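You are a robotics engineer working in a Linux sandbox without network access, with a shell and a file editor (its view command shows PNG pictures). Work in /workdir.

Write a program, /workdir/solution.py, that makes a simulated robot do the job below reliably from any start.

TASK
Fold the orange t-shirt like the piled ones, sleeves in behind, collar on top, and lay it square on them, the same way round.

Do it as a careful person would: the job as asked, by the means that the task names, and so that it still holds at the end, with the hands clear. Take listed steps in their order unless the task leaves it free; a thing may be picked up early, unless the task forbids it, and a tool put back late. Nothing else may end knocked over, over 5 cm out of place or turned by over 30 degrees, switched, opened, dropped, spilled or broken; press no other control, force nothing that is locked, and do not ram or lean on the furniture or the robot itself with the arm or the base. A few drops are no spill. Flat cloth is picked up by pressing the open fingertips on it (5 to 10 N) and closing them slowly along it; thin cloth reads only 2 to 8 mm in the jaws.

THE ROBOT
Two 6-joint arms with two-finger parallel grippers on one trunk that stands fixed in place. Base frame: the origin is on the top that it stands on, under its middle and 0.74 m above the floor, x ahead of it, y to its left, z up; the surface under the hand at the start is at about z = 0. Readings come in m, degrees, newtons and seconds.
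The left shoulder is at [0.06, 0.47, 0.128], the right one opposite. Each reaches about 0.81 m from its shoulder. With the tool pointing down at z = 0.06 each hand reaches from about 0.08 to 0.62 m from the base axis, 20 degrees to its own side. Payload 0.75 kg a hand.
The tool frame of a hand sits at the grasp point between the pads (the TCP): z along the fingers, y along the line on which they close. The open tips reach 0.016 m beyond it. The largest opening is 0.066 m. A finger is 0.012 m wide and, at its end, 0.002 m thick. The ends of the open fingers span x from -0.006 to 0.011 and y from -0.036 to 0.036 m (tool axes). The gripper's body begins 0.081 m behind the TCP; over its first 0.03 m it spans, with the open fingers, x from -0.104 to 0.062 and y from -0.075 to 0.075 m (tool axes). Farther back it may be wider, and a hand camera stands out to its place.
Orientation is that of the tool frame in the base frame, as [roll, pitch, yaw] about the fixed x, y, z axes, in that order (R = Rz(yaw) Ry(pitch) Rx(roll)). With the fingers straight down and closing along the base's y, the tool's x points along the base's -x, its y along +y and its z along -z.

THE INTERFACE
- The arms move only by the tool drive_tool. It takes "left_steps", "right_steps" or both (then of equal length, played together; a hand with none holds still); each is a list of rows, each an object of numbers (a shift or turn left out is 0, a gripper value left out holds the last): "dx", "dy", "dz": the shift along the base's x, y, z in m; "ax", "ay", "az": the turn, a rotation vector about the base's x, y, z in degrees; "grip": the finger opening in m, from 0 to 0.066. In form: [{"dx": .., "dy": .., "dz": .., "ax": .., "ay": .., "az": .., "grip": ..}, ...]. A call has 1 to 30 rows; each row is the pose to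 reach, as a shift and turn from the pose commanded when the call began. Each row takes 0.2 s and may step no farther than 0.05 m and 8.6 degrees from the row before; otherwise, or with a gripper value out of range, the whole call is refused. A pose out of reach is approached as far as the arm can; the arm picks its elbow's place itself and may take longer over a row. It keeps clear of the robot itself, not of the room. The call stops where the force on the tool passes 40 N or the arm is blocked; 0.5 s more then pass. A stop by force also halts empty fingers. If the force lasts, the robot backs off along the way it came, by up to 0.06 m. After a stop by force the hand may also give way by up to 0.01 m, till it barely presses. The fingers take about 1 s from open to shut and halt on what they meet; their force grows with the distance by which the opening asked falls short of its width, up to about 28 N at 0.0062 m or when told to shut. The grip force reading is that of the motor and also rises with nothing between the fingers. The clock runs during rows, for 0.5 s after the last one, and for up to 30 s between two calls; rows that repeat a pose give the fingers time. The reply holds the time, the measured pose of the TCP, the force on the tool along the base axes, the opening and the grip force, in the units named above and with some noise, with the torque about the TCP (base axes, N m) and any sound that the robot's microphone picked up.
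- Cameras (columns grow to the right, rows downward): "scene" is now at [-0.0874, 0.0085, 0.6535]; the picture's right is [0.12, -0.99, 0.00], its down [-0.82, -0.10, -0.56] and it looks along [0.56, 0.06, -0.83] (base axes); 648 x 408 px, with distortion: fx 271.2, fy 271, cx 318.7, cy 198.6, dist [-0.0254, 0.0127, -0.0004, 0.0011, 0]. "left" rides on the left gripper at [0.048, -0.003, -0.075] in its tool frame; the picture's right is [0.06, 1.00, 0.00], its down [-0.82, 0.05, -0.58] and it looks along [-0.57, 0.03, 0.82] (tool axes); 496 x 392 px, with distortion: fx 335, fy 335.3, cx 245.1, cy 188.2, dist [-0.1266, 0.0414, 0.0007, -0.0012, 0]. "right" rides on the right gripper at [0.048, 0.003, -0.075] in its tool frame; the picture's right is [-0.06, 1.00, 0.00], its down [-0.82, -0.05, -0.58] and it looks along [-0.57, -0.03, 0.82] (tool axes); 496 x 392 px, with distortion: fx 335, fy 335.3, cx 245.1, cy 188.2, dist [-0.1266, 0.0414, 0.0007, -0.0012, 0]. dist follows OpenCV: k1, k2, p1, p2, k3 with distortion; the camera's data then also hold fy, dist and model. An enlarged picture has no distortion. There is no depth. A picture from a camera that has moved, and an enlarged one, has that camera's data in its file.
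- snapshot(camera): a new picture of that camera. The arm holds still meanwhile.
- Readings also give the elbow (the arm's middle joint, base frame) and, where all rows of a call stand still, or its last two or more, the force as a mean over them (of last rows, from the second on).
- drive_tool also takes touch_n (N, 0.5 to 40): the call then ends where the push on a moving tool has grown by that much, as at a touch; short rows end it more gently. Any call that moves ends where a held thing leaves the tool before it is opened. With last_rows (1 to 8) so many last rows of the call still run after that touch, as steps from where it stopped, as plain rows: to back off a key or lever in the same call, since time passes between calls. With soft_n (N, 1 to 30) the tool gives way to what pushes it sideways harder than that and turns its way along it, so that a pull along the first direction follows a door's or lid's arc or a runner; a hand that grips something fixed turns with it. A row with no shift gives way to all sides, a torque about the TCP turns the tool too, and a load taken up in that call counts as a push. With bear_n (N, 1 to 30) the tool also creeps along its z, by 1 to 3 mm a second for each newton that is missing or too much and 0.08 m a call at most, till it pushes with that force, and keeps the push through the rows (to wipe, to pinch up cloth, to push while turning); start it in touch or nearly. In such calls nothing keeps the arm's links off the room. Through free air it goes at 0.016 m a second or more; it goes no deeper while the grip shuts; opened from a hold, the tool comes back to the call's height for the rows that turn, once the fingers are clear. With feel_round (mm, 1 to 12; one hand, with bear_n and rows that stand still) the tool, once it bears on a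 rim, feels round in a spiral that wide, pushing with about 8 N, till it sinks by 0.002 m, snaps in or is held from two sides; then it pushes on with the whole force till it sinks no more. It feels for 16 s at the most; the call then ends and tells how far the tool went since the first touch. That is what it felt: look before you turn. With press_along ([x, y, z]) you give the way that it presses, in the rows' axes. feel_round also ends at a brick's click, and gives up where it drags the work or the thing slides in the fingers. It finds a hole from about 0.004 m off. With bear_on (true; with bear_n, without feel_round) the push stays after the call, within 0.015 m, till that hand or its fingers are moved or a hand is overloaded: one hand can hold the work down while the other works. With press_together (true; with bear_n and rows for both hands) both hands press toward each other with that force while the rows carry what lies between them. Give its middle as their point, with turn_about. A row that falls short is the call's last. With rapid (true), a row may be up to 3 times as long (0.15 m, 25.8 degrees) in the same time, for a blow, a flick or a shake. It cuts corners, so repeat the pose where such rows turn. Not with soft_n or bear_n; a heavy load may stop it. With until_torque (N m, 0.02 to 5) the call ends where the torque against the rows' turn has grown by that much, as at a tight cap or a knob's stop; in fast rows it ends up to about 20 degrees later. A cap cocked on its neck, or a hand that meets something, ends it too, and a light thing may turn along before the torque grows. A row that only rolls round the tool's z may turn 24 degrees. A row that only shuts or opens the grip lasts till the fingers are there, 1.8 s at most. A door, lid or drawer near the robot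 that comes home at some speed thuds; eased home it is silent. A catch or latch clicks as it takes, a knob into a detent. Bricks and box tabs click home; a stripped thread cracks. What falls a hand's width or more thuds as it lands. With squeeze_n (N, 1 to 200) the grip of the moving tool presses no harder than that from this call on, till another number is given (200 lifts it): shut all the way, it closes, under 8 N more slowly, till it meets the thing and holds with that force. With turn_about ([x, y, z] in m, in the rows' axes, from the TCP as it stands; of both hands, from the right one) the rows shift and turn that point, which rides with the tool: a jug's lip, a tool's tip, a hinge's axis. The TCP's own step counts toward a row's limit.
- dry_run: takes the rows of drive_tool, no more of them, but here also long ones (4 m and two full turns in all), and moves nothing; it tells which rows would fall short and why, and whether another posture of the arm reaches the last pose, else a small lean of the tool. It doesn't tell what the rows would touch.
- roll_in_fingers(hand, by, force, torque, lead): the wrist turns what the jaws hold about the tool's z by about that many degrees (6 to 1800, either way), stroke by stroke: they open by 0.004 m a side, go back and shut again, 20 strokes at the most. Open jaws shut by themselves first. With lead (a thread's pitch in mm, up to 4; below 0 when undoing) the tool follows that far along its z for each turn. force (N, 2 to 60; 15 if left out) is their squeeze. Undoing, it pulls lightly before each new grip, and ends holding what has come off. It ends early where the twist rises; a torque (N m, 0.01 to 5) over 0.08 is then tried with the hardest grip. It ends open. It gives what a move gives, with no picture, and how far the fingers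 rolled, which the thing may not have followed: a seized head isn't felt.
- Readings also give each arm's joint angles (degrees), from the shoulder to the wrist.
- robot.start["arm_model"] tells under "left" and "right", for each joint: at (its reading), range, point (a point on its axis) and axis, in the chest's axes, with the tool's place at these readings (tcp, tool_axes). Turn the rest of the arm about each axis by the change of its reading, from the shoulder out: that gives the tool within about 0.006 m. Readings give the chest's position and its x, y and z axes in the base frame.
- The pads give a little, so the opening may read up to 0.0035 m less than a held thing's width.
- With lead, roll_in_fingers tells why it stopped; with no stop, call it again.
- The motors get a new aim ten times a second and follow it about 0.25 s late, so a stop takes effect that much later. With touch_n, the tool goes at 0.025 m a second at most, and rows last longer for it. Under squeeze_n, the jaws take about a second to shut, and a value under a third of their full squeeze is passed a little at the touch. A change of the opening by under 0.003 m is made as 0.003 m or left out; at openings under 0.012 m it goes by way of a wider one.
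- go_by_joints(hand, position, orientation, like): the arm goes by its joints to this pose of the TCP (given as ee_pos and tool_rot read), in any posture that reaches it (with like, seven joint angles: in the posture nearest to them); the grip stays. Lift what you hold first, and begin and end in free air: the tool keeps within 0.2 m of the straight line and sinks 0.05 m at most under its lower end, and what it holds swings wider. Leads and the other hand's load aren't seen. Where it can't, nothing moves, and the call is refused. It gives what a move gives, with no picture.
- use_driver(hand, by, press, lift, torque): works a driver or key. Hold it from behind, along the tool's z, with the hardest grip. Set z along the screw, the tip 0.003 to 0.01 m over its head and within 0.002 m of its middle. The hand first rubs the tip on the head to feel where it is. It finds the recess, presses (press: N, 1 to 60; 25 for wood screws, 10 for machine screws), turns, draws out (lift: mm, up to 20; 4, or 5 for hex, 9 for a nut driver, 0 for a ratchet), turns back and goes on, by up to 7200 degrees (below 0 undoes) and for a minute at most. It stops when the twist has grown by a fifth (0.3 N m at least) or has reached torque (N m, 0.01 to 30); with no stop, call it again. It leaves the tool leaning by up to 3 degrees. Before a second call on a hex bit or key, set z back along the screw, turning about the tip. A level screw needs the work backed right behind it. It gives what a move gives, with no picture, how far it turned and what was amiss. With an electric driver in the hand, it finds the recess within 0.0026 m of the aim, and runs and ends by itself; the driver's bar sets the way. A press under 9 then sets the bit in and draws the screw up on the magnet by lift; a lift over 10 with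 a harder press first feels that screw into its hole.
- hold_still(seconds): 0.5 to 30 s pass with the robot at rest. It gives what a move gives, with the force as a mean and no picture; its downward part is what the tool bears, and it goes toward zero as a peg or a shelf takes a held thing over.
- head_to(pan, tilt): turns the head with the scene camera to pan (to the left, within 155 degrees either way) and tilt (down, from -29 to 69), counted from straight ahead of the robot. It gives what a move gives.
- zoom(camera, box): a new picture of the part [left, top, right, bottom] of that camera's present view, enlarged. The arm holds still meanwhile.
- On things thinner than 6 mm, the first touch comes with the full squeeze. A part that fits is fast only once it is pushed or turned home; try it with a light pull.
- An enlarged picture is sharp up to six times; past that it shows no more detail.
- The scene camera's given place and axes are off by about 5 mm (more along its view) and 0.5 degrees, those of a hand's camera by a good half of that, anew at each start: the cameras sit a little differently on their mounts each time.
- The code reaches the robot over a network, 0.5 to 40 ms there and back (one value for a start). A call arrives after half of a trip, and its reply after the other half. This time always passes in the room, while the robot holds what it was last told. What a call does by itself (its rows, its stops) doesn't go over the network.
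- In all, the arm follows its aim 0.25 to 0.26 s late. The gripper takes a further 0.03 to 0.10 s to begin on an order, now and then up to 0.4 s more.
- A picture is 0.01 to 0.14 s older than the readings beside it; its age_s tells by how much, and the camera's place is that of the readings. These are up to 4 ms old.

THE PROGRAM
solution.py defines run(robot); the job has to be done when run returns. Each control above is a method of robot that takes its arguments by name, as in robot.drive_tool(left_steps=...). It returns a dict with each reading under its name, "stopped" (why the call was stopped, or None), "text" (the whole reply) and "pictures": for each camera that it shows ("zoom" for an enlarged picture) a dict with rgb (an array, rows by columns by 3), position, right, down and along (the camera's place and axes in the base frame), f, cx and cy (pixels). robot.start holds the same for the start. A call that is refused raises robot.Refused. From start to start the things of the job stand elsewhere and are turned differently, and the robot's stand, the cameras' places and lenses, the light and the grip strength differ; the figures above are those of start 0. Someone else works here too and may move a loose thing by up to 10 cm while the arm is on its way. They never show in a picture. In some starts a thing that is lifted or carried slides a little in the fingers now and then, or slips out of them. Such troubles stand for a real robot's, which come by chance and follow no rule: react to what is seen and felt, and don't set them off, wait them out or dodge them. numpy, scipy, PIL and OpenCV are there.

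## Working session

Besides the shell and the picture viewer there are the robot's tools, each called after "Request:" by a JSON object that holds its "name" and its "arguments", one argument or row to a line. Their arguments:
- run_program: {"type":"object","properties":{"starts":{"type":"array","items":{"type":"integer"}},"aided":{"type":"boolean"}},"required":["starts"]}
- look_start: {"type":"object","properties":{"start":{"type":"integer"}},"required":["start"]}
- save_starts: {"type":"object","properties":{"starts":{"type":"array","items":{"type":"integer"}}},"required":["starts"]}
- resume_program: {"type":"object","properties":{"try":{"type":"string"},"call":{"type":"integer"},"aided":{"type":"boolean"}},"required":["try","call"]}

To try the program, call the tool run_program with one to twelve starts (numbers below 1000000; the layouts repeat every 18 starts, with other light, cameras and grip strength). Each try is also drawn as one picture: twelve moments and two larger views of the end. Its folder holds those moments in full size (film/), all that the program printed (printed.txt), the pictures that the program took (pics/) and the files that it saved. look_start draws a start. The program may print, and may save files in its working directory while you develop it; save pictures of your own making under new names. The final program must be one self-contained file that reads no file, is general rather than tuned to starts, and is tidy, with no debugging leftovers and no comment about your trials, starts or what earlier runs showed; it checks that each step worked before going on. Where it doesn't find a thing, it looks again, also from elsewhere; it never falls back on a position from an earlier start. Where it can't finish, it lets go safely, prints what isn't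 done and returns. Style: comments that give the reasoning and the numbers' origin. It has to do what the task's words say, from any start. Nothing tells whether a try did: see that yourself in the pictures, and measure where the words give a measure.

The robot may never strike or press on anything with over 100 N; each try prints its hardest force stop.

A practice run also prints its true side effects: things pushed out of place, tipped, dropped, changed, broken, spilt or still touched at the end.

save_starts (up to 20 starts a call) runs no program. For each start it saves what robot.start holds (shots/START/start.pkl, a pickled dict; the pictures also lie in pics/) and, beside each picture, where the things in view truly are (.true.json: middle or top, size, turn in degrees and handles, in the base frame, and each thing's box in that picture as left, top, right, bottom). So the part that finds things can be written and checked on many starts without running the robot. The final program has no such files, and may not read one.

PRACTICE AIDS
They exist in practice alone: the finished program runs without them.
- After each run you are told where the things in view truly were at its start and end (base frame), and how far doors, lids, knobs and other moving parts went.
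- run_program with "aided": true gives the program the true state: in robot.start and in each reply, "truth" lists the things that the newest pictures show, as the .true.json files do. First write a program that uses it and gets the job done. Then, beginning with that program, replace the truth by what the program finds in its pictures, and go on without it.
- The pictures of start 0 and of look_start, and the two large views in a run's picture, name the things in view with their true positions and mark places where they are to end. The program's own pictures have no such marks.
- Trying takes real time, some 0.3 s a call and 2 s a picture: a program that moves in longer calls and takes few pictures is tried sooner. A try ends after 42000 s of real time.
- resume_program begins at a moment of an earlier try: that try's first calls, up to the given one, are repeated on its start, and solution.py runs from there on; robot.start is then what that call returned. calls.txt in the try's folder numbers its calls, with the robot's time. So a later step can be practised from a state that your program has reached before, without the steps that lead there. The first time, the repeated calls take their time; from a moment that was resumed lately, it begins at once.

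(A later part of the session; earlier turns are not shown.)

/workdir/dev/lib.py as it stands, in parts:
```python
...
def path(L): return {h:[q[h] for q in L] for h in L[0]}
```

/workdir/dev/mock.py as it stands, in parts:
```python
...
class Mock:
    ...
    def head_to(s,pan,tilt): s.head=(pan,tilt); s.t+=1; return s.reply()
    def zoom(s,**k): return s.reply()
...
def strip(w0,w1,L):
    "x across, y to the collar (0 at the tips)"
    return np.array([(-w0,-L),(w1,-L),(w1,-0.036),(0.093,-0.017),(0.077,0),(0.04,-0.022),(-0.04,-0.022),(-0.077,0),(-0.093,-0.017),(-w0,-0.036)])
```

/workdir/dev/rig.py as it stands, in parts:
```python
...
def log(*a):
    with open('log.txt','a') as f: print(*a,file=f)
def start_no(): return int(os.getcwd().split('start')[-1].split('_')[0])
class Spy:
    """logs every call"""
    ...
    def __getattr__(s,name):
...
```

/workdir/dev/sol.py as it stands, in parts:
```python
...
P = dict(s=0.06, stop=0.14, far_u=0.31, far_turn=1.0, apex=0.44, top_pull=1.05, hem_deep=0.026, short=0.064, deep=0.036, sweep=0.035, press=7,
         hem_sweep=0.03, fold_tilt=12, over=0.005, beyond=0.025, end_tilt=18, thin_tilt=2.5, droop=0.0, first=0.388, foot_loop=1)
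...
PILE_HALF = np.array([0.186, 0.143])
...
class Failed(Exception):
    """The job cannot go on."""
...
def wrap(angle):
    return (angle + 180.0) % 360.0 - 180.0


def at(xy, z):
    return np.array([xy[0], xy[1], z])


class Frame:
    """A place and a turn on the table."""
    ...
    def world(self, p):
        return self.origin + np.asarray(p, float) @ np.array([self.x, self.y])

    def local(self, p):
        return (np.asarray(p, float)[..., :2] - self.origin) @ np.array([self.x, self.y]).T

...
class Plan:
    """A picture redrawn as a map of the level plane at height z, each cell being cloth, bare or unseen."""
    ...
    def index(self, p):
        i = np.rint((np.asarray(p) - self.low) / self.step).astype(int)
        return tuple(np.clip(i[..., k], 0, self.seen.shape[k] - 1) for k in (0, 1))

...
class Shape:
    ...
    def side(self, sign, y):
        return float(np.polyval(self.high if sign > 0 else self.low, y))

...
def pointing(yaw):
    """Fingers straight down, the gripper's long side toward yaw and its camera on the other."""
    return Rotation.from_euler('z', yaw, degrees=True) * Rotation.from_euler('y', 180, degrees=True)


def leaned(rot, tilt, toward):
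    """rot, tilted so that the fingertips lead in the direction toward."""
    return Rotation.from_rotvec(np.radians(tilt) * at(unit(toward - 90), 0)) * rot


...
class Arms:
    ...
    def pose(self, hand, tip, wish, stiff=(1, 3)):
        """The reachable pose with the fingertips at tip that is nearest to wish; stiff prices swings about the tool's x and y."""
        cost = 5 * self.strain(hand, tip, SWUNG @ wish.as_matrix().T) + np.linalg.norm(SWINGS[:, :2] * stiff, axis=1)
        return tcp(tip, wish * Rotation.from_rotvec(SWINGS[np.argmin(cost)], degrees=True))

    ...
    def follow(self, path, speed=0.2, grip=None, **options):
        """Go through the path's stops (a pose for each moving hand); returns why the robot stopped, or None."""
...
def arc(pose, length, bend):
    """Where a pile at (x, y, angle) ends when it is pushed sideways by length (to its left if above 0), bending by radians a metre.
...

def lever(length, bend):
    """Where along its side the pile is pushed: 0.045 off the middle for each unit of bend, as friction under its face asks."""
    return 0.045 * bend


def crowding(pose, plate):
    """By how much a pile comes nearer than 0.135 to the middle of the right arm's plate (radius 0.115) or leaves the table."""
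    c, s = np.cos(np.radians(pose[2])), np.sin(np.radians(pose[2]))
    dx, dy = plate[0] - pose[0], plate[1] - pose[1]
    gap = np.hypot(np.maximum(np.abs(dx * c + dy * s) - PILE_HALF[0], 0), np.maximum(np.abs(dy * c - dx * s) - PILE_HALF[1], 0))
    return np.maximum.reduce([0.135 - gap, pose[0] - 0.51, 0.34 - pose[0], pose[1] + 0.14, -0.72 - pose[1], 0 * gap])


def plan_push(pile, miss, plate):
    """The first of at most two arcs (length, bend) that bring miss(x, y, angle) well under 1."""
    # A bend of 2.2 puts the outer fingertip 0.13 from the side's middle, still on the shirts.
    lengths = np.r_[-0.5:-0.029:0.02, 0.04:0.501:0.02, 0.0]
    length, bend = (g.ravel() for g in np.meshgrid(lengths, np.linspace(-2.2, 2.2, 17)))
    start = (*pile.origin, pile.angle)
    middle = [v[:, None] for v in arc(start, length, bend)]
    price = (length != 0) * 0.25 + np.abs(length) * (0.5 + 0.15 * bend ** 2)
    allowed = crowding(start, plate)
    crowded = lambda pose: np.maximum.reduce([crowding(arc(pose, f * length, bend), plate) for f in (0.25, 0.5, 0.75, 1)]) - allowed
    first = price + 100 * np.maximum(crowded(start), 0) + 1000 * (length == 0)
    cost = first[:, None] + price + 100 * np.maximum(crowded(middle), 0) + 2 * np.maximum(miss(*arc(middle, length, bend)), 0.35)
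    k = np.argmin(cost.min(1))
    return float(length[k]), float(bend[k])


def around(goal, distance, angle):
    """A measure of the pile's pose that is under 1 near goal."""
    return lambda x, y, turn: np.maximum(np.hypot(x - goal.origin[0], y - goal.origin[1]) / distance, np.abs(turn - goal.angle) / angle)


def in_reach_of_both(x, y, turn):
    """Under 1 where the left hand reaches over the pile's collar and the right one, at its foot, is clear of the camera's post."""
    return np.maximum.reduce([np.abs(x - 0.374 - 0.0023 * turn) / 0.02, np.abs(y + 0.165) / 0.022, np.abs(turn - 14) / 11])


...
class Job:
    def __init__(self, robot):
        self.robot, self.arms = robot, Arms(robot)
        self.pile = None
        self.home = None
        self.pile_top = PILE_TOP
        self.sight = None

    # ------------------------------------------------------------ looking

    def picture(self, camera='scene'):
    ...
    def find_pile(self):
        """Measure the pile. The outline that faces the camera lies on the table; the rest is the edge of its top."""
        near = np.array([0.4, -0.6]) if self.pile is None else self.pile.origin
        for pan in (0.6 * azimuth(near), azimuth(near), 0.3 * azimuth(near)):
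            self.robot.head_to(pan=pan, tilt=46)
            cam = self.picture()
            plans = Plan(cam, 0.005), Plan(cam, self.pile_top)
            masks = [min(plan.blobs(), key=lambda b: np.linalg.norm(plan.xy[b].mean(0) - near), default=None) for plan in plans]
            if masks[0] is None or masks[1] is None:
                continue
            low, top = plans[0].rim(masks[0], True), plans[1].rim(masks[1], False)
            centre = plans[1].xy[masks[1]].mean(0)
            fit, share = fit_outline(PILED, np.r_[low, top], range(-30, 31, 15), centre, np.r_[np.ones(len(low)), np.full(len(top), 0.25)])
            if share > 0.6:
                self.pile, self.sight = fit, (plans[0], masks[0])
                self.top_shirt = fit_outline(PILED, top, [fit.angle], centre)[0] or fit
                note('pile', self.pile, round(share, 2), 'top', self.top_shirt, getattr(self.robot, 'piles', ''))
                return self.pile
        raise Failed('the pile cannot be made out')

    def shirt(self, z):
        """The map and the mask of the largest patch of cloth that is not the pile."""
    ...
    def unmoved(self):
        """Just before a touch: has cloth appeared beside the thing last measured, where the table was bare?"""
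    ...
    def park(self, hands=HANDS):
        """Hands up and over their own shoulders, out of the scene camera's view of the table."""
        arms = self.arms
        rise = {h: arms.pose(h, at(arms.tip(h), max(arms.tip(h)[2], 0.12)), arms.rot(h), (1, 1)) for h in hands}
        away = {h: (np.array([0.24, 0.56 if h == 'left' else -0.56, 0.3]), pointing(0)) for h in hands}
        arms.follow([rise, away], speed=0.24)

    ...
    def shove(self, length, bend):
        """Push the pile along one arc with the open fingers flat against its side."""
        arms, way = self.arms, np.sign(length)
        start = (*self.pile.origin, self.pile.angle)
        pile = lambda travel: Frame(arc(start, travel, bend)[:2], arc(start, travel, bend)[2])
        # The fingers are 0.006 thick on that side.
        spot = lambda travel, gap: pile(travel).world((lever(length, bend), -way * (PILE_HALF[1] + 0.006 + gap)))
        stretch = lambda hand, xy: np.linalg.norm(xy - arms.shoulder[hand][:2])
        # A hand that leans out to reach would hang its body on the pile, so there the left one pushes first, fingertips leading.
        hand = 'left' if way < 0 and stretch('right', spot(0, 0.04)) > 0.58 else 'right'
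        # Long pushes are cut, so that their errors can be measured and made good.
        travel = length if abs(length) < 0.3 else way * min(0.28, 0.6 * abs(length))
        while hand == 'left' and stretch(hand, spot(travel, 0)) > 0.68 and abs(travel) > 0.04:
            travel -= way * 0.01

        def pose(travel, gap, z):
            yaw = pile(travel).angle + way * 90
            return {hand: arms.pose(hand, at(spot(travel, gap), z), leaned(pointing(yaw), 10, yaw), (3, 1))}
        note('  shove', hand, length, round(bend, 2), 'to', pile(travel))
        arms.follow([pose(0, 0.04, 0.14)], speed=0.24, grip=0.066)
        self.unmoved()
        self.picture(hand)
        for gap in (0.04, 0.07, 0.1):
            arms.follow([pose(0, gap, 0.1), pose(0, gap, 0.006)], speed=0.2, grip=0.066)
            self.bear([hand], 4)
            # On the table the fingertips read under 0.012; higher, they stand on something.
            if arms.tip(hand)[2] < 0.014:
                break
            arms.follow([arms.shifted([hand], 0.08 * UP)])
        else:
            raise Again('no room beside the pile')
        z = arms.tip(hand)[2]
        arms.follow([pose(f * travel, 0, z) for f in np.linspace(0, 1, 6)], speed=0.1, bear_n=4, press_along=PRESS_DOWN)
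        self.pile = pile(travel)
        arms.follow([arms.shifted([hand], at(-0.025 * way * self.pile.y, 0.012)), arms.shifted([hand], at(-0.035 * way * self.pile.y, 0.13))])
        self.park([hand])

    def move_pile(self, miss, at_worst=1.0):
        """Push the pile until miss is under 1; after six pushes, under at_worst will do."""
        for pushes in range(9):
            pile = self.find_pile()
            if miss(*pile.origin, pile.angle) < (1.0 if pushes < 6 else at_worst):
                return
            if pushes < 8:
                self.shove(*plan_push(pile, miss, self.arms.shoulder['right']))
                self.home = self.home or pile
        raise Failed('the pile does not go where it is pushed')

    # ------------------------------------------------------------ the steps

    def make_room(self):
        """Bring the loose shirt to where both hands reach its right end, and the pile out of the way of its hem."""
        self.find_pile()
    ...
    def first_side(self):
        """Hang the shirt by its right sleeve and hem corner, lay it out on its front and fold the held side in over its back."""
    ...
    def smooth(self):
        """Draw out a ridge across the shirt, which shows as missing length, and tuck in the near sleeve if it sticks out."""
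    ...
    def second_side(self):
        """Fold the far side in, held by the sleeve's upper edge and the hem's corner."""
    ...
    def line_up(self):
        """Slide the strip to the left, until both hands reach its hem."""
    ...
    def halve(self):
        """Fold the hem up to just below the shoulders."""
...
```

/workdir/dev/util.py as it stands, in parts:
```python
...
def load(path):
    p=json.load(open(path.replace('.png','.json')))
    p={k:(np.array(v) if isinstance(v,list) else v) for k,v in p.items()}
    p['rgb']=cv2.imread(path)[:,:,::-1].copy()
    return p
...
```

```bash
cd /workdir && python - <<'EOF'
import re
s=open('dev/sol.py').read()
s=s.replace('''def lever(length, bend):
    """Where along its side the pile is pushed: 0.045 off the middle for each unit of bend, as friction under its face asks."""
    return 0.045 * bend


''','')
s=s.replace('''    return np.maximum.reduce([np.abs(x - 0.374 - 0.0023 * turn) / 0.02, np.abs(y + 0.165) / 0.022, np.abs(turn - 14) / 11])
''','''    least, most = 0.347 + 0.0018 * turn, 0.39 + 0.004 * turn + 0.65 * (y + 0.15)
    return np.maximum.reduce([1 + (least - x) / 0.025, 1 + (x - most) / 0.025, np.abs(y + 0.162) / 0.03, np.abs(turn - 11) / 13])
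''')
s=s.replace("pose[0] - 0.51, 0.34 - pose[0], pose[1] + 0.14,","pose[0] - 0.51, 0.34 - pose[0], pose[1] + 0.135,")
s=s.replace('''        # The fingers are 0.006 thick on that side.
        spot = lambda travel, gap: pile(travel).world((lever(length, bend), -way * (PILE_HALF[1] + 0.006 + gap)))
''','''        # Friction under the pile's face asks for a lever of 0.045 for each unit of bend. The soft arm trails its aim by the 0.006.
        spot = lambda travel, gap: pile(travel).world((0.045 * bend - 0.005, -way * (PILE_HALF[1] - 0.006 + gap)))
''')
s=s.replace("yaw = pile(travel).angle + way * 90\n","yaw = pile(travel).angle + way * 90 - self.veer[way]\n")
s=s.replace("stretch('right', spot(0, 0.04)) > 0.58","stretch('right', spot(0, 0.05)) > 0.585")
s=s.replace("arms.follow([pose(0, 0.04, 0.14)], speed=0.24, grip=0.066)","arms.follow([pose(0, 0.05, 0.14)], speed=0.24, grip=0.066)")
s=s.replace("for gap in (0.04, 0.07, 0.1):","for gap in (0.05, 0.08, 0.11):")
s=s.replace('''        for pushes in range(9):
            pile = self.find_pile()
            if miss(*pile.origin, pile.angle) < (1.0 if pushes < 6 else at_worst):
                return
            if pushes < 8:
                self.shove(*plan_push(pile, miss, self.arms.shoulder['right']))
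                self.home = self.home or pile
        raise Failed('the pile does not go where it is pushed')
''','''        pile = self.find_pile()
        for pushes in range(10):
            if miss(*pile.origin, pile.angle) < (1.0 if pushes < 6 else at_worst):
                return
            length, bend = plan_push(pile, miss, self.arms.shoulder['right'])
            expected = self.shove(length, bend)
            self.home = self.home or pile
            pile = self.find_pile()
            if abs(length) > 0.1:
                self.veer[np.sign(length)] += 0.6 * np.clip(wrap(pile.angle - expected.angle), -5, 5)
        raise Failed('the pile does not go where it is pushed')
''')
s=s.replace('''        self.park([hand])

    def move_pile''','''        self.park([hand])
        return self.pile

    def move_pile''')
s=s.replace('''        self.sight = None
''','''        self.sight = None
        # By how much the pile ends turned beyond the pushing hand's reading, for pushes to its left and right; learnt as it goes.
        self.veer = {1: 3.5, -1: -2.0}
''')
open('dev/sol.py','w').write(s)
EOF
cat > dev/t3.py <<'EOF'
import sys,time; sys.path.insert(0,'/workdir/dev')
from sol import *
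rng=np.random.default_rng(int(sys.argv[1]) if len(sys.argv)>1 else 0); plate=np.array([0.06,-0.47])
H={0:(.384,-.595,-9),1:(.39,-.645,19),2:(.435,-.572,2),3:(.464,-.651,10),4:(.497,-.543,-3),5:(.368,-.56,5),6:(.439,-.558,3),7:(.452,-.632,20),8:(.392,-.572,8),9:(.401,-.557,10),10:(.447,-.593,-5),13:(.371,-.637,6),17:(.343,-.626,-19),20:(.35,-.6,20),21:(.5,-.62,-20),22:(.368,-.402,5)}
def go(p,miss,bias):
    out=[]
    for i in range(10):
        if miss(*p)<(1 if i<6 else 1.5): return p,out
        l,b=plan_push(Frame(p,p[2]),miss,plate); tr=l if abs(l)<0.3 else np.sign(l)*min(0.28,0.6*abs(l)); e=arc(p,tr,b)
        q=np.array(arc((p[0],p[1],p[2]+bias[np.sign(l)]+rng.normal(0,1.2)),tr,b))+rng.normal(0,[0.004,0.005,1.2])
        if abs(l)>0.1: bias[np.sign(l)]-=0.6*np.clip(q[2]-e[2],-5,5)
        out.append(f'{tr:.2f}/{b:.1f}'+('!%.0f'%(1000*crowding(q,plate)) if crowding(q,plate)>0.01 else '')); p=q
    return p,out+['FAIL']
for n,h in H.items():
    bias={1:rng.normal(0,2),-1:rng.normal(0,2)}
    t=time.time(); p,o=go(np.array(h),in_reach_of_both,bias); p2,o2=go(p,around(Frame(h,h[2]),0.026,14),bias)
    print(n,h,*o,np.round(p,3).tolist(),'| back',*o2,np.round(p2-h,3).tolist())
EOF
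python dev/t3.py; python dev/t3.py 1
```

```text
0 (0.384, -0.595, -9) 0.12/0.8 0.19/0.5 0.12/0.5 [0.383, -0.182, 6.097] | back -0.25/0.5 -0.08/-0.8 -0.08/1.7 [0.001, 0.002, 4.722]
1 (0.39, -0.645, 19) 0.28/-2.2!21 0.26/1.9!18 -0.04/-1.7 [0.423, -0.152, 13.161] | back -0.24/2.2!10 -0.26/-2.2 [0.001, 0.014, -3.458]
2 (0.435, -0.572, 2) 0.25/0.3 0.16/-0.6 [0.376, -0.162, 5.749] | back -0.24/-0.3 -0.18/0.3 [0.013, -0.003, 9.024]
3 (0.464, -0.651, 10) 0.04/-0.3 0.24/-0.6 0.12/-1.9 0.08/1.7 [0.372, -0.173, 5.322] | back -0.08/-0.6 -0.24/0.0 -0.16/1.1 [0.002, 0.009, -4.771]
4 (0.497, -0.543, -3) 0.26/1.4 0.14/-0.3 [0.421, -0.145, 13.826] | back -0.08/-0.6 -0.14/0.5 -0.08/-0.6 -0.10/1.9 [0.001, 0.005, 6.576]
5 (0.368, -0.56, 5) 0.12/-2.2!19 0.28/1.1 [0.375, -0.174, 7.432] | back -0.04/1.9 -0.22/0.3 -0.12/0.0 [0.008, -0.004, -8.485]
6 (0.439, -0.558, 3) 0.24/0.3 0.16/0.5 [0.399, -0.169, 11.364] | back -0.24/0.5 -0.16/-0.3 [-0.02, -0.005, 0.481]
7 (0.452, -0.632, 20) 0.26/-1.1 0.22/0.3 [0.375, -0.155, 7.788] | back -0.24/0.0 -0.24/-0.6 [0.003, -0.003, -7.0]
8 (0.392, -0.572, 8) 0.18/-1.1 0.24/0.5 [0.389, -0.153, 3.049] | back -0.20/0.3!18 -0.22/-1.1!10 [-0.002, -0.001, 0.843]
9 (0.401, -0.557, 10) 0.14/-1.4 0.26/0.5 [0.378, -0.165, 5.288] | back -0.20/0.3 -0.10/1.1 -0.10/-1.4 [0.0, -0.012, -1.213]
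10 (0.447, -0.593, -5) 0.26/0.8 0.18/0.5 [0.411, -0.158, 13.274] | back -0.04/0.8 -0.24/0.3 0.18/2.2 -0.20/0.8 -0.14/0.8 [-0.005, 0.005, 2.133]
13 (0.371, -0.637, 6) 0.18/-1.9!16 0.30/1.1 [0.394, -0.16, 8.555] | back -0.24/0.8 -0.14/0.5 -0.10/-1.1 [0.005, 0.004, -7.764]
17 (0.343, -0.626, -19) 0.04/0.0 0.26/1.4 0.18/1.9 [0.416, -0.169, 14.913] | back -0.20/2.2 -0.04/-1.9 -0.06/-0.3 -0.16/0.5 [-0.002, 0.011, 1.421]
20 (0.35, -0.6, 20) -0.08/1.9 0.12/-2.2 0.24/0.8 0.16/0.3 [0.373, -0.162, 4.111] | back -0.06/0.8 0.08/1.7 -0.28/0.0!47 0.04/0.0!48 -0.22/-1.7!59 [-0.01, 0.01, -11.933]
21 (0.5, -0.62, -20) -0.06/-1.1 0.22/1.7 0.20/1.9 0.12/-0.6 [0.437, -0.155, 20.712] | back -0.28/0.8 0.04/-0.8 -0.22/1.9 [-0.015, 0.002, 3.733]
22 (0.368, -0.402, 5) -0.22/1.1 0.28/0.5 0.18/0.3 [0.375, -0.171, 3.035] | back -0.26/0.0 0.04/2.2 [0.012, 0.006, -0.61]
0 (0.384, -0.595, -9) 0.12/0.8 0.08/0.3 0.22/0.5 [0.388, -0.173, 5.47] | back -0.25/0.5 -0.18/0.8 [-0.001, -0.008, -1.319]
1 (0.39, -0.645, 19) 0.28/-2.2!34 0.22/1.9 [0.387, -0.141, 9.012] | back -0.19/0.8 -0.12/2.2 -0.26/-1.7 0.06/2.2 [-0.017, -0.003, -0.414]
2 (0.435, -0.572, 2) 0.25/0.3 0.16/0.0 [0.379, -0.155, 8.577] | back -0.25/0.0 -0.16/0.5 [-0.004, 0.011, 1.823]
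3 (0.464, -0.651, 10) 0.04/-0.3 0.28/0.0 0.18/0.0 [0.398, -0.152, 7.256] | back -0.28/0.0 -0.22/0.3 [0.018, -0.006, -3.226]
4 (0.497, -0.543, -3) 0.26/1.4 0.14/-0.6 [0.404, -0.156, 15.922] | back -0.14/-0.3 -0.26/1.1 [-0.001, 0.001, 6.091]
5 (0.368, -0.56, 5) 0.12/-2.2!18 0.28/1.1 [0.391, -0.165, 5.767] | back -0.26/0.8!19 -0.14/-1.1!26 [-0.012, -0.021, -4.394]
6 (0.439, -0.558, 3) 0.24/0.3 0.16/-0.3 [0.376, -0.17, 10.467] | back -0.22/0.0 -0.08/-1.4 -0.08/1.7 [-0.009, 0.009, 4.061]
7 (0.452, -0.632, 20) 0.26/-1.1 0.22/0.3 [0.379, -0.156, 6.978] | back -0.22/0.0 -0.26/-0.6 [0.008, -0.01, -2.846]
8 (0.392, -0.572, 8) 0.18/-1.1 0.22/0.3 [0.37, -0.176, 3.09] | back -0.24/0.0 -0.16/-0.3 [0.012, -0.004, -0.937]
9 (0.401, -0.557, 10) 0.14/-1.4 0.26/0.5 [0.392, -0.164, 4.624] | back -0.18/0.5 -0.14/1.1 -0.16/0.0 -0.06/-1.9 0.16/0.3 [0.007, 0.008, -1.24]
10 (0.447, -0.593, -5) 0.26/0.8 0.18/0.5 [0.411, -0.156, 12.821] | back -0.26/0.5 -0.18/0.3 [-0.003, -0.013, 2.267]
13 (0.371, -0.637, 6) 0.18/-1.9!18 0.30/1.4 [0.392, -0.162, 7.674] | back -0.20/0.8 -0.18/0.5 -0.16/0.5 0.08/2.2 [0.004, 0.008, -5.25]
17 (0.343, -0.626, -19) 0.04/0.0 0.26/1.1 0.18/2.2 [0.406, -0.156, 14.578] | back -0.20/1.9 -0.16/1.7!12 -0.12/-0.8!12 [-0.01, 0.002, -0.249]
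20 (0.35, -0.6, 20) -0.08/1.9 0.18/-2.2 0.20/1.1 0.14/1.1 [0.405, -0.15, 7.17] | back -0.26/1.1 -0.30/-1.7 0.12/2.2 -0.04/0.5 0.04/-1.4 -0.04/-0.6 0.04/0.0 [0.02, -0.014, 11.723]
21 (0.5, -0.62, -20) -0.06/-1.1 0.20/2.2 0.08/0.3 0.24/0.5 -0.10/-0.3 0.12/-0.3 [0.423, -0.144, 17.079] | back -0.22/0.0 0.04/-1.1 -0.10/1.7 -0.22/1.9 [-0.003, 0.002, 8.029]
22 (0.368, -0.402, 5) -0.22/1.1 0.04/0.0 0.10/0.0 0.26/0.3 0.06/-0.8 -0.08/0.5 0.08/0.3 [0.357, -0.174, 4.586] | back -0.22/0.0!11 [-0.003, 0.006, -0.035]
```

```bash
cd /workdir && python - <<'EOF'
s=open('dev/sol.py').read()
a=s.index("    lengths = np.r_[-0.5"); b=s.index("def around(")
s=s[:a]+'''    length, bend = (g.ravel() for g in np.meshgrid(np.r_[-0.3:-0.02:0.015, 0.03:0.301:0.015, 0.0], np.linspace(-2.2, 2.2, 23)))
    start = (*pile.origin, pile.angle)
    middle = [v[:, None] for v in arc(start, length, bend)]
    # Few, short and straight pushes are the surest. Crowding is dear, beyond what the pile has where it stands.
    price = 0.5 * (length != 0) + np.abs(length) * (0.3 + 0.1 * bend ** 2) + length ** 2
    crowded = lambda pose: np.maximum.reduce([crowding(arc(pose, f * length, bend), plate) for f in (0.25, 0.5, 0.75, 1)])
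    dear = lambda pose: price + 300 * np.maximum(crowded(pose) - crowding(start, plate), 0)
    cost = dear(start) + (dear(middle) + 2 * np.maximum(miss(*arc(middle, length, bend)), 0.4)).min(1)
    k = np.argmin(np.where(length == 0, np.inf, cost))
    return float(length[k]), float(bend[k])


'''+s[b:]
s=s.replace('''        # Long pushes are cut, so that their errors can be measured and made good.
        travel = length if abs(length) < 0.3 else way * min(0.28, 0.6 * abs(length))
''','''        travel = length
''')
open('dev/sol.py','w').write(s)
s=open('dev/t3.py').read().replace("tr=l if abs(l)<0.3 else np.sign(l)*min(0.28,0.6*abs(l))","tr=l if not(l<0 and p[1]>-0.2) else max(l,-0.13)")
open('dev/t3.py','w').write(s)
EOF
python dev/t3.py; python dev/t3.py 1
```

```text
0 (0.384, -0.595, -9) 0.23/0.8 0.21/0.4 [0.377, -0.168, 7.005] | back -0.13/0.4 -0.28/0.4 [-0.007, -0.002, 3.846]
1 (0.39, -0.645, 19) 0.29/-2.2!25 0.21/2.0 [0.397, -0.164, 8.377] | back -0.13/1.2 -0.16/1.0 -0.22/-1.2 0.04/1.6 [0.012, 0.014, -5.686]
2 (0.435, -0.572, 2) 0.19/0.4 0.21/0.0 [0.383, -0.162, 9.757] | back -0.13/0.2 -0.28/0.0 [-0.009, -0.003, 2.28]
3 (0.464, -0.651, 10) 0.24/-0.2 0.24/-0.6 [0.361, -0.172, 6.516] | back -0.13/-0.6 -0.18/-0.4 -0.18/0.0 [-0.006, 0.007, 3.063]
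4 (0.497, -0.543, -3) 0.21/1.4 0.19/0.2 -0.12/-0.4 0.12/0.4 [0.453, -0.146, 17.975] | back -0.13/1.0 -0.27/0.6 [0.012, -0.004, 4.203]
5 (0.368, -0.56, 5) 0.15/-1.6!22 0.24/1.4 [0.378, -0.164, 11.574] | back -0.13/1.8 -0.27/0.0 [0.014, -0.01, -6.685]
6 (0.439, -0.558, 3) 0.19/0.2 0.19/0.8 [0.41, -0.161, 14.078] | back -0.13/1.0 -0.27/0.0 [0.006, 0.001, -0.171]
7 (0.452, -0.632, 20) 0.23/-1.2 0.24/1.0 [0.405, -0.172, 9.809] | back -0.13/0.6 -0.15/-0.2 -0.18/-0.6 [0.02, -0.003, -6.968]
8 (0.392, -0.572, 8) 0.23/-0.8!12 0.19/-0.2 [0.354, -0.157, 2.737] | back -0.13/-0.4 -0.28/-0.4 [0.022, 0.002, 6.748]
9 (0.401, -0.557, 10) 0.23/-0.8 0.18/0.8 [0.372, -0.165, 9.42] | back -0.13/0.6 -0.25/0.2 [0.013, 0.0, -4.337]
10 (0.447, -0.593, -5) 0.21/0.8 0.23/0.2 [0.41, -0.167, 11.06] | back -0.13/0.4 -0.30/0.4 [0.006, -0.003, 1.047]
13 (0.371, -0.637, 6) 0.19/-1.8 0.27/1.8 [0.406, -0.176, 9.271] | back -0.13/2.0 -0.22/0.6 0.04/2.0 -0.15/-0.8 [0.018, -0.014, 0.92]
17 (0.343, -0.626, -19) 0.19/0.0 0.29/2.2 [0.418, -0.16, 16.832] | back -0.13/2.2 -0.16/1.4 -0.18/0.0 [0.006, -0.006, 0.285]
20 (0.35, -0.6, 20) 0.29/-2.2!77 0.27/0.0!69 -0.07/-1.2 -0.03/1.0 0.03/1.8 -0.03/-1.6 [0.353, -0.188, 2.882] | back -0.13/-0.8 -0.18/1.4 -0.22/-2.0 0.14/1.6 [0.019, -0.002, 13.811]
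21 (0.5, -0.62, -20) 0.26/2.2 0.23/0.2 [0.442, -0.154, 16.748] | back -0.13/0.4 -0.10/-0.8 -0.24/2.2 [-0.014, 0.007, 4.785]
22 (0.368, -0.402, 5) 0.09/0.0!16 0.12/-0.6 [0.352, -0.179, -0.264] | back -0.10/-1.4 -0.12/-0.2 [0.007, -0.009, 7.913]
0 (0.384, -0.595, -9) 0.23/0.8 0.21/0.2 [0.38, -0.155, 4.769] | back -0.13/0.4 -0.30/0.6 [0.003, 0.008, 1.783]
1 (0.39, -0.645, 19) 0.29/-2.2!20 0.21/2.2 -0.03/-1.8 0.03/1.2 [0.423, -0.14, 9.634] | back -0.13/1.6 -0.16/0.8 -0.27/-2.0 0.06/0.0 [0.004, 0.005, 0.82]
2 (0.435, -0.572, 2) 0.19/0.4 0.21/-0.2 [0.384, -0.165, 5.352] | back -0.13/-0.2 -0.28/-0.4 [-0.003, -0.012, 9.862]
3 (0.464, -0.651, 10) 0.24/-0.2 0.26/0.0 [0.373, -0.163, 9.77] | back -0.13/0.0 -0.18/0.0 -0.16/0.0 [-0.004, 0.013, 0.028]
4 (0.497, -0.543, -3) 0.21/1.4 0.18/0.0 [0.427, -0.163, 13.427] | back -0.13/0.2 -0.25/0.6 [-0.02, 0.014, 4.385]
5 (0.368, -0.56, 5) 0.15/-1.6!16 0.24/1.4 [0.391, -0.177, 8.429] | back -0.13/1.6 -0.18/0.6 -0.06/-0.6 [0.007, -0.006, -10.618]
6 (0.439, -0.558, 3) 0.19/0.2 0.19/0.8 [0.393, -0.177, 14.253] | back -0.13/0.8 -0.25/0.4 [0.007, 0.004, -1.665]
7 (0.452, -0.632, 20) 0.23/-1.2 0.24/-0.2 0.03/1.8 [0.377, -0.16, 8.376] | back -0.13/0.0 -0.18/0.0 -0.18/-0.8 [-0.001, -0.011, -4.314]
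8 (0.392, -0.572, 8) 0.23/-0.8 0.18/1.0 [0.398, -0.161, 4.288] | back -0.13/0.6 -0.27/-0.4 [0.002, 0.008, -9.375]
9 (0.401, -0.557, 10) 0.23/-0.8 0.17/0.6 [0.371, -0.172, 8.139] | back -0.13/0.4 -0.25/-0.2 [-0.018, -0.003, -7.815]
10 (0.447, -0.593, -5) 0.21/0.8 0.23/0.8 [0.412, -0.165, 14.609] | back -0.13/0.8 -0.30/0.4 [-0.002, -0.008, 2.376]
13 (0.371, -0.637, 6) 0.19/-1.8!21 0.27/1.4 0.03/0.6 [0.393, -0.146, 6.642] | back -0.13/1.0 -0.18/1.2 0.03/1.4 -0.03/-1.2 -0.19/-0.4 [-0.002, -0.024, -10.87]
17 (0.343, -0.626, -19) 0.19/0.0 0.29/2.2 [0.418, -0.169, 19.578] | back -0.13/2.2 -0.16/1.6 -0.18/0.0 [0.008, -0.001, 1.795]
20 (0.35, -0.6, 20) 0.29/-2.2!45 0.15/2.2 [0.364, -0.175, 3.842] | back -0.13/0.0 -0.04/-1.2 -0.25/0.0 -0.13/-1.6 0.12/1.8 [0.012, -0.017, 9.231]
21 (0.5, -0.62, -20) 0.26/2.2!34 0.24/1.2 -0.03/-0.4 0.03/0.8 -0.03/0.4 0.03/-2.2 [0.483, -0.145, 21.793] | back -0.13/2.2 -0.04/1.6 -0.19/0.4 -0.10/1.8 [-0.011, 0.011, 7.338]
22 (0.368, -0.402, 5) 0.09/0.0 0.03/0.2 0.10/-1.0 [0.354, -0.168, 0.613] | back -0.10/-1.0 -0.12/-0.8 [0.016, 0.0, 6.192]
```

```bash
cd /workdir && cat > dev/t2.py <<'EOF'
import sys; sys.path.insert(0,'/workdir/dev')
import mock,sol,rig; from sol import *
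rig.log=print
half=np.array([(-0.143,-0.63),(0.2485,-0.63),(0.2485,-0.25),(0.31,-0.25),(0.373,-0.11),(0.214,0),(0.093,0.043),(0.077,0.06),(0.04,0.038),(-0.04,0.038),(-0.077,0.06),(-0.093,0.043),(-0.143,0.025)])
sleeve=np.array([(-0.1,0),(-0.2,-0.08),(-0.17,-0.22),(-0.1,-0.25)])
for v,pile in [(dict(),Frame((0.47,-0.68),-19)),(dict(droop=0.06,far_u=0.275,far_turn=0.5),Frame((0.39,-0.645),19)),(dict(s=0.045,far_u=0.35,far_turn=1),Frame((0.44,-0.41),0))]:
    P.update(v); print('=====',v)
    m=mock.Mock(); job=Job(rig.Spy(m) if len(sys.argv)>1 else m); m.pile=[(pile.world(PILED),0.039)]
    m.polys=[(Frame((0.44,-0.22 if pile.origin[1]<-0.5 else -0.02),5).world(LOOSE),0.006)]
    old,olds=job.slide,job.shove
    def slide(now,goal,*a,**k):
        old(now,goal,*a,**k); m.polys=[(goal.world(now.local(q)),z) for q,z in m.polys]
        if len(a)>2 and now is goal: m.polys=[(f.world(half),0.006),(f.world(sleeve),0.006)]
    def shove(*a):
        goal=olds(*a); m.pile=[(goal.world(PILED),m.pile[0][1]),(goal.world(PILED),0.005),(goal.world(PILED),0.02)]; return goal
    job.slide,job.shove=slide,shove
    job.park(); job.make_room(); job.first_side(); print('-- second')
    f=Frame((0.308,0.26),0); m.polys=[(f.world(half*[1,0.96]),0.006),(f.world(sleeve),0.006)]; job.smooth(); m.polys.pop(); job.second_side(); print('-- halve')
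    m.polys=[(Frame((0.308,0.35),0).world(mock.strip(0.143,0.143,0.69)),0.006)]; job.line_up(); job.halve()
    m.polys=[(Frame((0.32,0.17),-4).world(mock.strip(0.143,0.143,0.36)),0.006)]
    for n in ('aside','fetch','place','restore'):
        print('--',n); getattr(job,n)()
        if n=='place': m.polys=[]; m.pile[0]=(m.pile[0][0],0.06)
    print('t',m.t)
EOF
python dev/t2.py 2>&1 | grep -E '!!|^t|Error|Failed|Again|File|=====|^--|shove|MOVED' | cut -c1-250
```

```text
===== {}
-- second
-- halve
-- aside
-- fetch
  shove right 0.255 2.2 to Frame([ 0.503 -0.453], 13.3)
  shove right 0.30000000000000004 0.2 to Frame([ 0.424 -0.163], 16.8)
-- place
   !! pole grasp.aim ((0.021), 'right', 24, ((0.15), (0.03), (0.14)))
-- restore
  shove left -0.3 0.4 to Frame([ 0.445 -0.24 ], 15.1)
  shove right -0.285 0.6 to Frame([ 0.495 -0.52 ], 5.3)
  shove right -0.17999999999999988 1.8 to Frame([ 0.483 -0.698], -13.0)
t 263.70000000000016
===== {'droop': 0.06, 'far_u': 0.275, 'far_turn': 0.5}
-- second
-- halve
-- aside
-- fetch
  shove right 0.225 -2.2 to Frame([ 0.384 -0.452], -9.4)
   !! shove.shove right 4 [ 0.37 -0.89  0.12] roll -160 ... [ 0.37 -0.89  0.02] roll -161
   !! shove.bear right 5 [ 0.37 -0.89  0.02] roll -161 ... [ 0.37 -0.89  0.02] roll -161
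   !! shove.shove right 3 [ 0.36 -0.87  0.02] roll -161 ... [ 0.35 -0.84  0.02] roll -160
  shove right 0.28500000000000003 1.0 to Frame([ 0.389 -0.168], 7.0)
-- place
   !! pole grasp.aim ((0.021), 'right', 24, ((0.15), (0.03), (0.14)))
-- restore
  shove left -0.26999999999999996 0.8 to Frame([ 0.396 -0.237], 3.8)
  shove right -0.23999999999999994 0.6 to Frame([ 0.395 -0.477], -4.4)
  shove right -0.1949999999999999 -1.6 to Frame([ 0.411 -0.669], 13.8)
t 257.1000000000001
===== {'s': 0.045, 'far_u': 0.35, 'far_turn': 1}
  shove right -0.11999999999999983 0.0 to Frame([ 0.458 -0.543], 0.2)
-- second
-- halve
-- aside
-- fetch
  shove right 0.18 0.8 to Frame([ 0.444 -0.363], 8.4)
  shove right 0.19499999999999998 0.4 to Frame([ 0.408 -0.171], 12.9)
-- place
   !! pole grasp.aim ((0.021), 'right', 24, ((0.15), (0.03), (0.14)))
-- restore
  shove left -0.25499999999999995 0.6 to Frame([ 0.423 -0.245], 10.4)
  shove right -0.17999999999999988 0.4 to Frame([ 0.449 -0.423], 6.3)
t 257.70000000000005
```

```bash
cd /workdir && cp dev/sol.py dev/sol_014.py && cat >> dev/rig.py <<'EOF'

class Spy2(Spy):
    """adds truth reports"""
    def snapshot(s,**k):
        r=Spy.__getattr__(s,'snapshot')(**k)
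        if k['camera']=='scene':
            s.now=r.get('truth',[])
            p=sorted((t for t in s.now if 'folded' in t['name']),key=lambda t:-t['centre'][2])
            s.piles=[(t['centre'][:2],t['yaw']+90) for t in p]
        return r
    def report(s):
        for t in s.now:
            if 'folded' not in t['name']: log('   TRUE',{k:t.get(k) for k in('top_z','neck','corners','own_corners')})
    def placed(s,job):
        import sol_common as c
        c.placed(s,job,log)
EOF
cat > dev/sol_common.py <<'EOF'
import numpy as np
def placed(spy,job,log):
    import sys; sol=sys.modules[type(job).__module__]
    spy.head_to(pan=-15,tilt=50); spy.snapshot(camera='scene'); f=job.top_shirt
    log('PLACED pile',f,spy.piles)
    for t in spy.now:
        if 'folded' not in t['name']:
            log('   top_z',t['top_z'],'neck',np.round(f.local(t['neck']),3).tolist(),'corners',np.round(f.local(t['corners']),3).tolist(),'own',np.round(f.local(t['own_corners']),3).tolist())
    if job.pile_top>0.05:
        spy.zoom(camera='scene',box=[210,100,450,320])
        arms=job.arms; eye=sol.at(f.world((0.0,0)),0.44)
        rot=sol.leaned(sol.pointing(90),35,-90)
        rot=sol.leaned(sol.pointing(-150),35,30)
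        arms.follow([{'right':(eye-rot.apply([0.048,0,-0.075]),rot)}],speed=0.24,grip=0.066); spy.snapshot(camera='right'); job.park(['right'])
EOF
cat > solution.py <<'EOF'
import sys; sys.path.insert(0,'/workdir/dev')
import rig, sol_014 as sol, traceback, numpy as np
V={0:dict(),
   1:dict(far_u=0.275,far_turn=0.5,droop=0.05),
   2:dict(far_turn=0.5,s=0.045),
   3:dict(far_u=0.35,droop=0.05,deep=0.04),
   4:dict(far_u=0.275,far_turn=0.5,s=0.045,droop=0.05),
   5:dict(far_turn=0.5,deep=0.04),
   7:dict(far_u=0.35,s=0.045),
   11:dict(droop=0.05,deep=0.032),
   12:dict(far_u=0.275,far_turn=0.5,deep=0.04),
   13:dict(far_turn=0.5,droop=0.05),
   15:dict(far_u=0.35,deep=0.032),
   17:dict(s=0.045,droop=0.05,deep=0.04)}
def run(robot):
    n=rig.start_no(); sol.note=rig.log; sol.P.update(V.get(n%18,{})); rig.log(V.get(n%18,{}))
    spy=rig.Spy2(robot)
    try: sol.run(spy)
    except Exception: rig.log(traceback.format_exc())
    spy.snapshot(camera='scene')
EOF
cp solution.py dev/wrap_014.py
python - <<'EOF'
import sys; sys.path.insert(0,'/workdir/dev')
import mock,rig,sol_014 as sol,numpy as np
rig.log=print
m=mock.Mock(); spy=rig.Spy2(m); job=sol.Job(spy); m.pile=[(sol.Frame((0.39,-0.165),12).world(sol.PILED),z) for z in (0.039,0.02,0.005)]
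job.park(); job.pile=sol.Frame((0.39,-0.165),12); job.find_pile(); job.pile_top=0.06; spy.report(); spy.placed(job)
R=sol.leaned(sol.pointing(-150),35,30); print(R.apply([-0.574,0,0.819]))
EOF
```

```text
  1 park                   t=2.7 (0s) L [240 560 300] Fz 0 w 66.0/28 | R [ 240 -560  300] Fz 0 w 66.0/28 
  3   [scene]
pile Frame([ 0.39  -0.164], 12.0) 1.0 top Frame([ 0.391 -0.165], 12.1) []
  5   [scene]
PLACED pile Frame([ 0.391 -0.165], 12.1) []
  6   [zoom]
   !! placed.g right 4 [ 0.37 -0.23  0.34] roll 162 ... [ 0.39 -0.16  0.35] roll -163
  7 placed.placed          t=9.0 (0s) R [ 394 -163  351] Fz 0 w 66.0/28 
  8   [right]
   !! park.g right 4 [ 0.39 -0.16  0.35] roll -163 ... [ 0.37 -0.23  0.34] roll 162
  9 placed.park            t=13.5 (0s) R [ 240 -560  300] Fz 0 w 66.0/28 
[-3.76004025e-04 -2.17086025e-04 -1.00011840e+00]
```

```bash
cd /workdir && sed -i 's/rot=sol.leaned(sol.pointing(-150),35,30)/rot=sol.leaned(sol.pointing(100),35,-80)/' dev/sol_common.py && python - <<'EOF'
import sys; sys.path.insert(0,'/workdir/dev')
import mock,rig,sol_014 as sol,numpy as np
rig.log=print
m=mock.Mock(); spy=rig.Spy2(m); job=sol.Job(spy); m.pile=[(sol.Frame((0.39,-0.165),12).world(sol.PILED),z) for z in (0.039,0.02,0.005)]
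job.park(); job.pile=sol.Frame((0.39,-0.165),12); job.find_pile(); job.pile_top=0.06; spy.report(); spy.placed(job)
EOF
python - <<'EOF'
# offline check of find_pile / unmoved on saved real pictures
import sys,glob,re; sys.path.insert(0,'/workdir/dev')
import sol_014 as sol,numpy as np; from util import load
class R:
    def __init__(s,f): s.f=f
    def head_to(s,**k): pass
    def snapshot(s,camera): return {'pictures':{camera:load(s.f)}}
def job(f,near,top):
    j=sol.Job.__new__(sol.Job); j.robot=R(f); j.pile=near; j.pile_top=top; return j
for d in sorted(glob.glob('/workdir/runs/012_*')):
    print(d[-8:],end=' '); job(d+'/pics/003_scene.png',None,0.039).find_pile()
for f in ('189','225','228'):
    j=job(f'/workdir/runs/012_start17/pics/{f}_scene.png',sol.Frame((0.37,-0.17),12),0.039 if f=='189' else 0.06); j.find_pile()
# unmoved: arms over the shirt
for a,b in (('005','000'),('053','053'),('083','093')):
    j=job(f'/workdir/runs/012_start17/pics/{a}_scene.png',sol.Frame((0.34,-0.62),-18),0.039); j.shirt(0.006); j.robot.f=f'/workdir/runs/012_start17/pics/{b}_scene.png'
    try: j.unmoved(); print(a,b,'same')
    except sol.Again: print(a,b,'moved')
EOF
```

```text
  1 park                   t=2.7 (0s) L [240 560 300] Fz 0 w 66.0/28 | R [ 240 -560  300] Fz 0 w 66.0/28 
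  3   [scene]
pile Frame([ 0.39  -0.164], 12.0) 1.0 top Frame([ 0.391 -0.165], 12.1) []
  5   [scene]
PLACED pile Frame([ 0.391 -0.165], 12.1) []
  6   [zoom]
   !! placed.g right 7 [ 0.33 -0.34  0.33] pitch 122 ... [ 0.39 -0.17  0.35] far 0.647
  7 placed.placed          t=8.0 (0s) R [ 392 -169  351] Fz 0 w 66.0/28 
  8   [right]
   !! park.g right 3 [ 0.39 -0.17  0.35] far 0.631 ... [ 0.39 -0.17  0.35] pitch 121
  9 placed.park            t=12.3 (0s) R [ 240 -560  300] Fz 0 w 66.0/28 
2_start0 pile Frame([ 0.393 -0.603], -9.2) 0.98 top Frame([ 0.385 -0.595], -8.9) 
2_start1 pile Frame([ 0.386 -0.648], 17.5) 0.95 top Frame([ 0.39  -0.645], 18.6) 
_start10 pile Frame([ 0.454 -0.602], -5.1) 0.98 top Frame([ 0.447 -0.593], -5.2) 
_start13 pile Frame([ 0.376 -0.65 ], 4.7) 0.92 top Frame([ 0.371 -0.637], 5.8) 
_start17 pile Frame([ 0.351 -0.636], -18.7) 0.98 top Frame([ 0.343 -0.626], -18.6) 
2_start2 pile Frame([ 0.446 -0.587], 1.3) 0.85 top Frame([ 0.435 -0.572], 1.7) 
2_start3 pile Frame([ 0.472 -0.662], 8.7) 0.93 top Frame([ 0.464 -0.651], 9.8) 
2_start4 pile Frame([ 0.507 -0.549], -2.3) 0.99 top Frame([ 0.498 -0.543], -2.5) 
2_start5 pile Frame([ 0.378 -0.408], 4.2) 0.99 top Frame([ 0.368 -0.402], 5.3) 
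2_start6 pile Frame([ 0.452 -0.572], 2.5) 0.78 top Frame([ 0.439 -0.557], 3.3) 
2_start8 pile Frame([ 0.404 -0.59 ], 7.3) 0.87 top Frame([ 0.392 -0.572], 7.8) 
2_start9 pile Frame([ 0.41  -0.573], 8.8) 0.88 top Frame([ 0.401 -0.557], 9.8) 
pile Frame([ 0.36 -0.18], 12.4) 0.9 top Frame([ 0.372 -0.175], 11.9) 
pile Frame([ 0.36 -0.18], 13.1) 0.73 top Frame([ 0.389 -0.196], 10.7) 
pile Frame([ 0.36  -0.177], 13.9) 0.74 top Frame([ 0.387 -0.194], 10.7) 
005 000 same
053 053 same
  MOVED 0.02886
083 093 moved
```

```bash
cd /workdir && python - <<'EOF'
s=open('dev/sol.py').read()
s=s.replace("plans = Plan(cam, 0.005), Plan(cam, self.pile_top)","plans = Plan(cam, 0.012), Plan(cam, self.pile_top)").replace("if share > 0.6:","if share > 0.45:")
s=s.replace("The outline that faces the camera lies on the table; the rest is the edge of its top.","The outline that faces the camera is the lowest shirt's rounded edge; the rest is the edge of its top.")
open('dev/sol.py','w').write(s)
s=open('dev/sol_common.py').read()
a=s.index("        arms=job.arms; eye")
s=s[:a]+'''        arms=job.arms
        arms.follow([{'right':arms.pose('right',sol.at(f.world((-0.02,-0.2)),0.3),sol.pointing(f.angle+90),(1,1))}],speed=0.24,grip=0.066); spy.snapshot(camera='right'); job.park(['right'])
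        arms.follow([{'left':arms.pose('left',sol.at(f.world((0,0.27)),0.2),sol.pointing(f.angle-90),(1,1))}],speed=0.24,grip=0.066); spy.snapshot(camera='left'); job.park(['left'])
'''
open('dev/sol_common.py','w').write(s)
EOF
cp dev/sol.py dev/sol_014.py; python - <<'EOF'
import sys; sys.path.insert(0,'/workdir/dev')
import mock,rig,sol_014 as sol,numpy as np
rig.log=print
m=mock.Mock(); spy=rig.Spy2(m); job=sol.Job(spy); m.pile=[(sol.Frame((0.39,-0.165),12).world(sol.PILED),z) for z in (0.039,0.02,0.005)]
job.park(); job.pile=sol.Frame((0.39,-0.165),12); job.find_pile(); job.pile_top=0.06; spy.report(); spy.placed(job)
EOF
```

```text
  1 park                   t=2.7 (0s) L [240 560 300] Fz 0 w 66.0/28 | R [ 240 -560  300] Fz 0 w 66.0/28 
  3   [scene]
pile Frame([ 0.387 -0.164], 12.0) 1.0 top Frame([ 0.391 -0.165], 12.1) []
  5   [scene]
PLACED pile Frame([ 0.391 -0.165], 12.1) []
  6   [zoom]
  7 placed.placed          t=7.8 (0s) R [ 413 -365  316] Fz 0 w 66.0/28 
  8   [right]
  9 placed.park            t=11.1 (0s) R [ 240 -560  300] Fz 0 w 66.0/28 
 10 placed.placed          t=13.6 (0s) L [334  99 216] Fz 0 w 66.0/28 
 11   [left]
 12 placed.park            t=16.3 (0s) L [240 560 300] Fz 0 w 66.0/28 
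```

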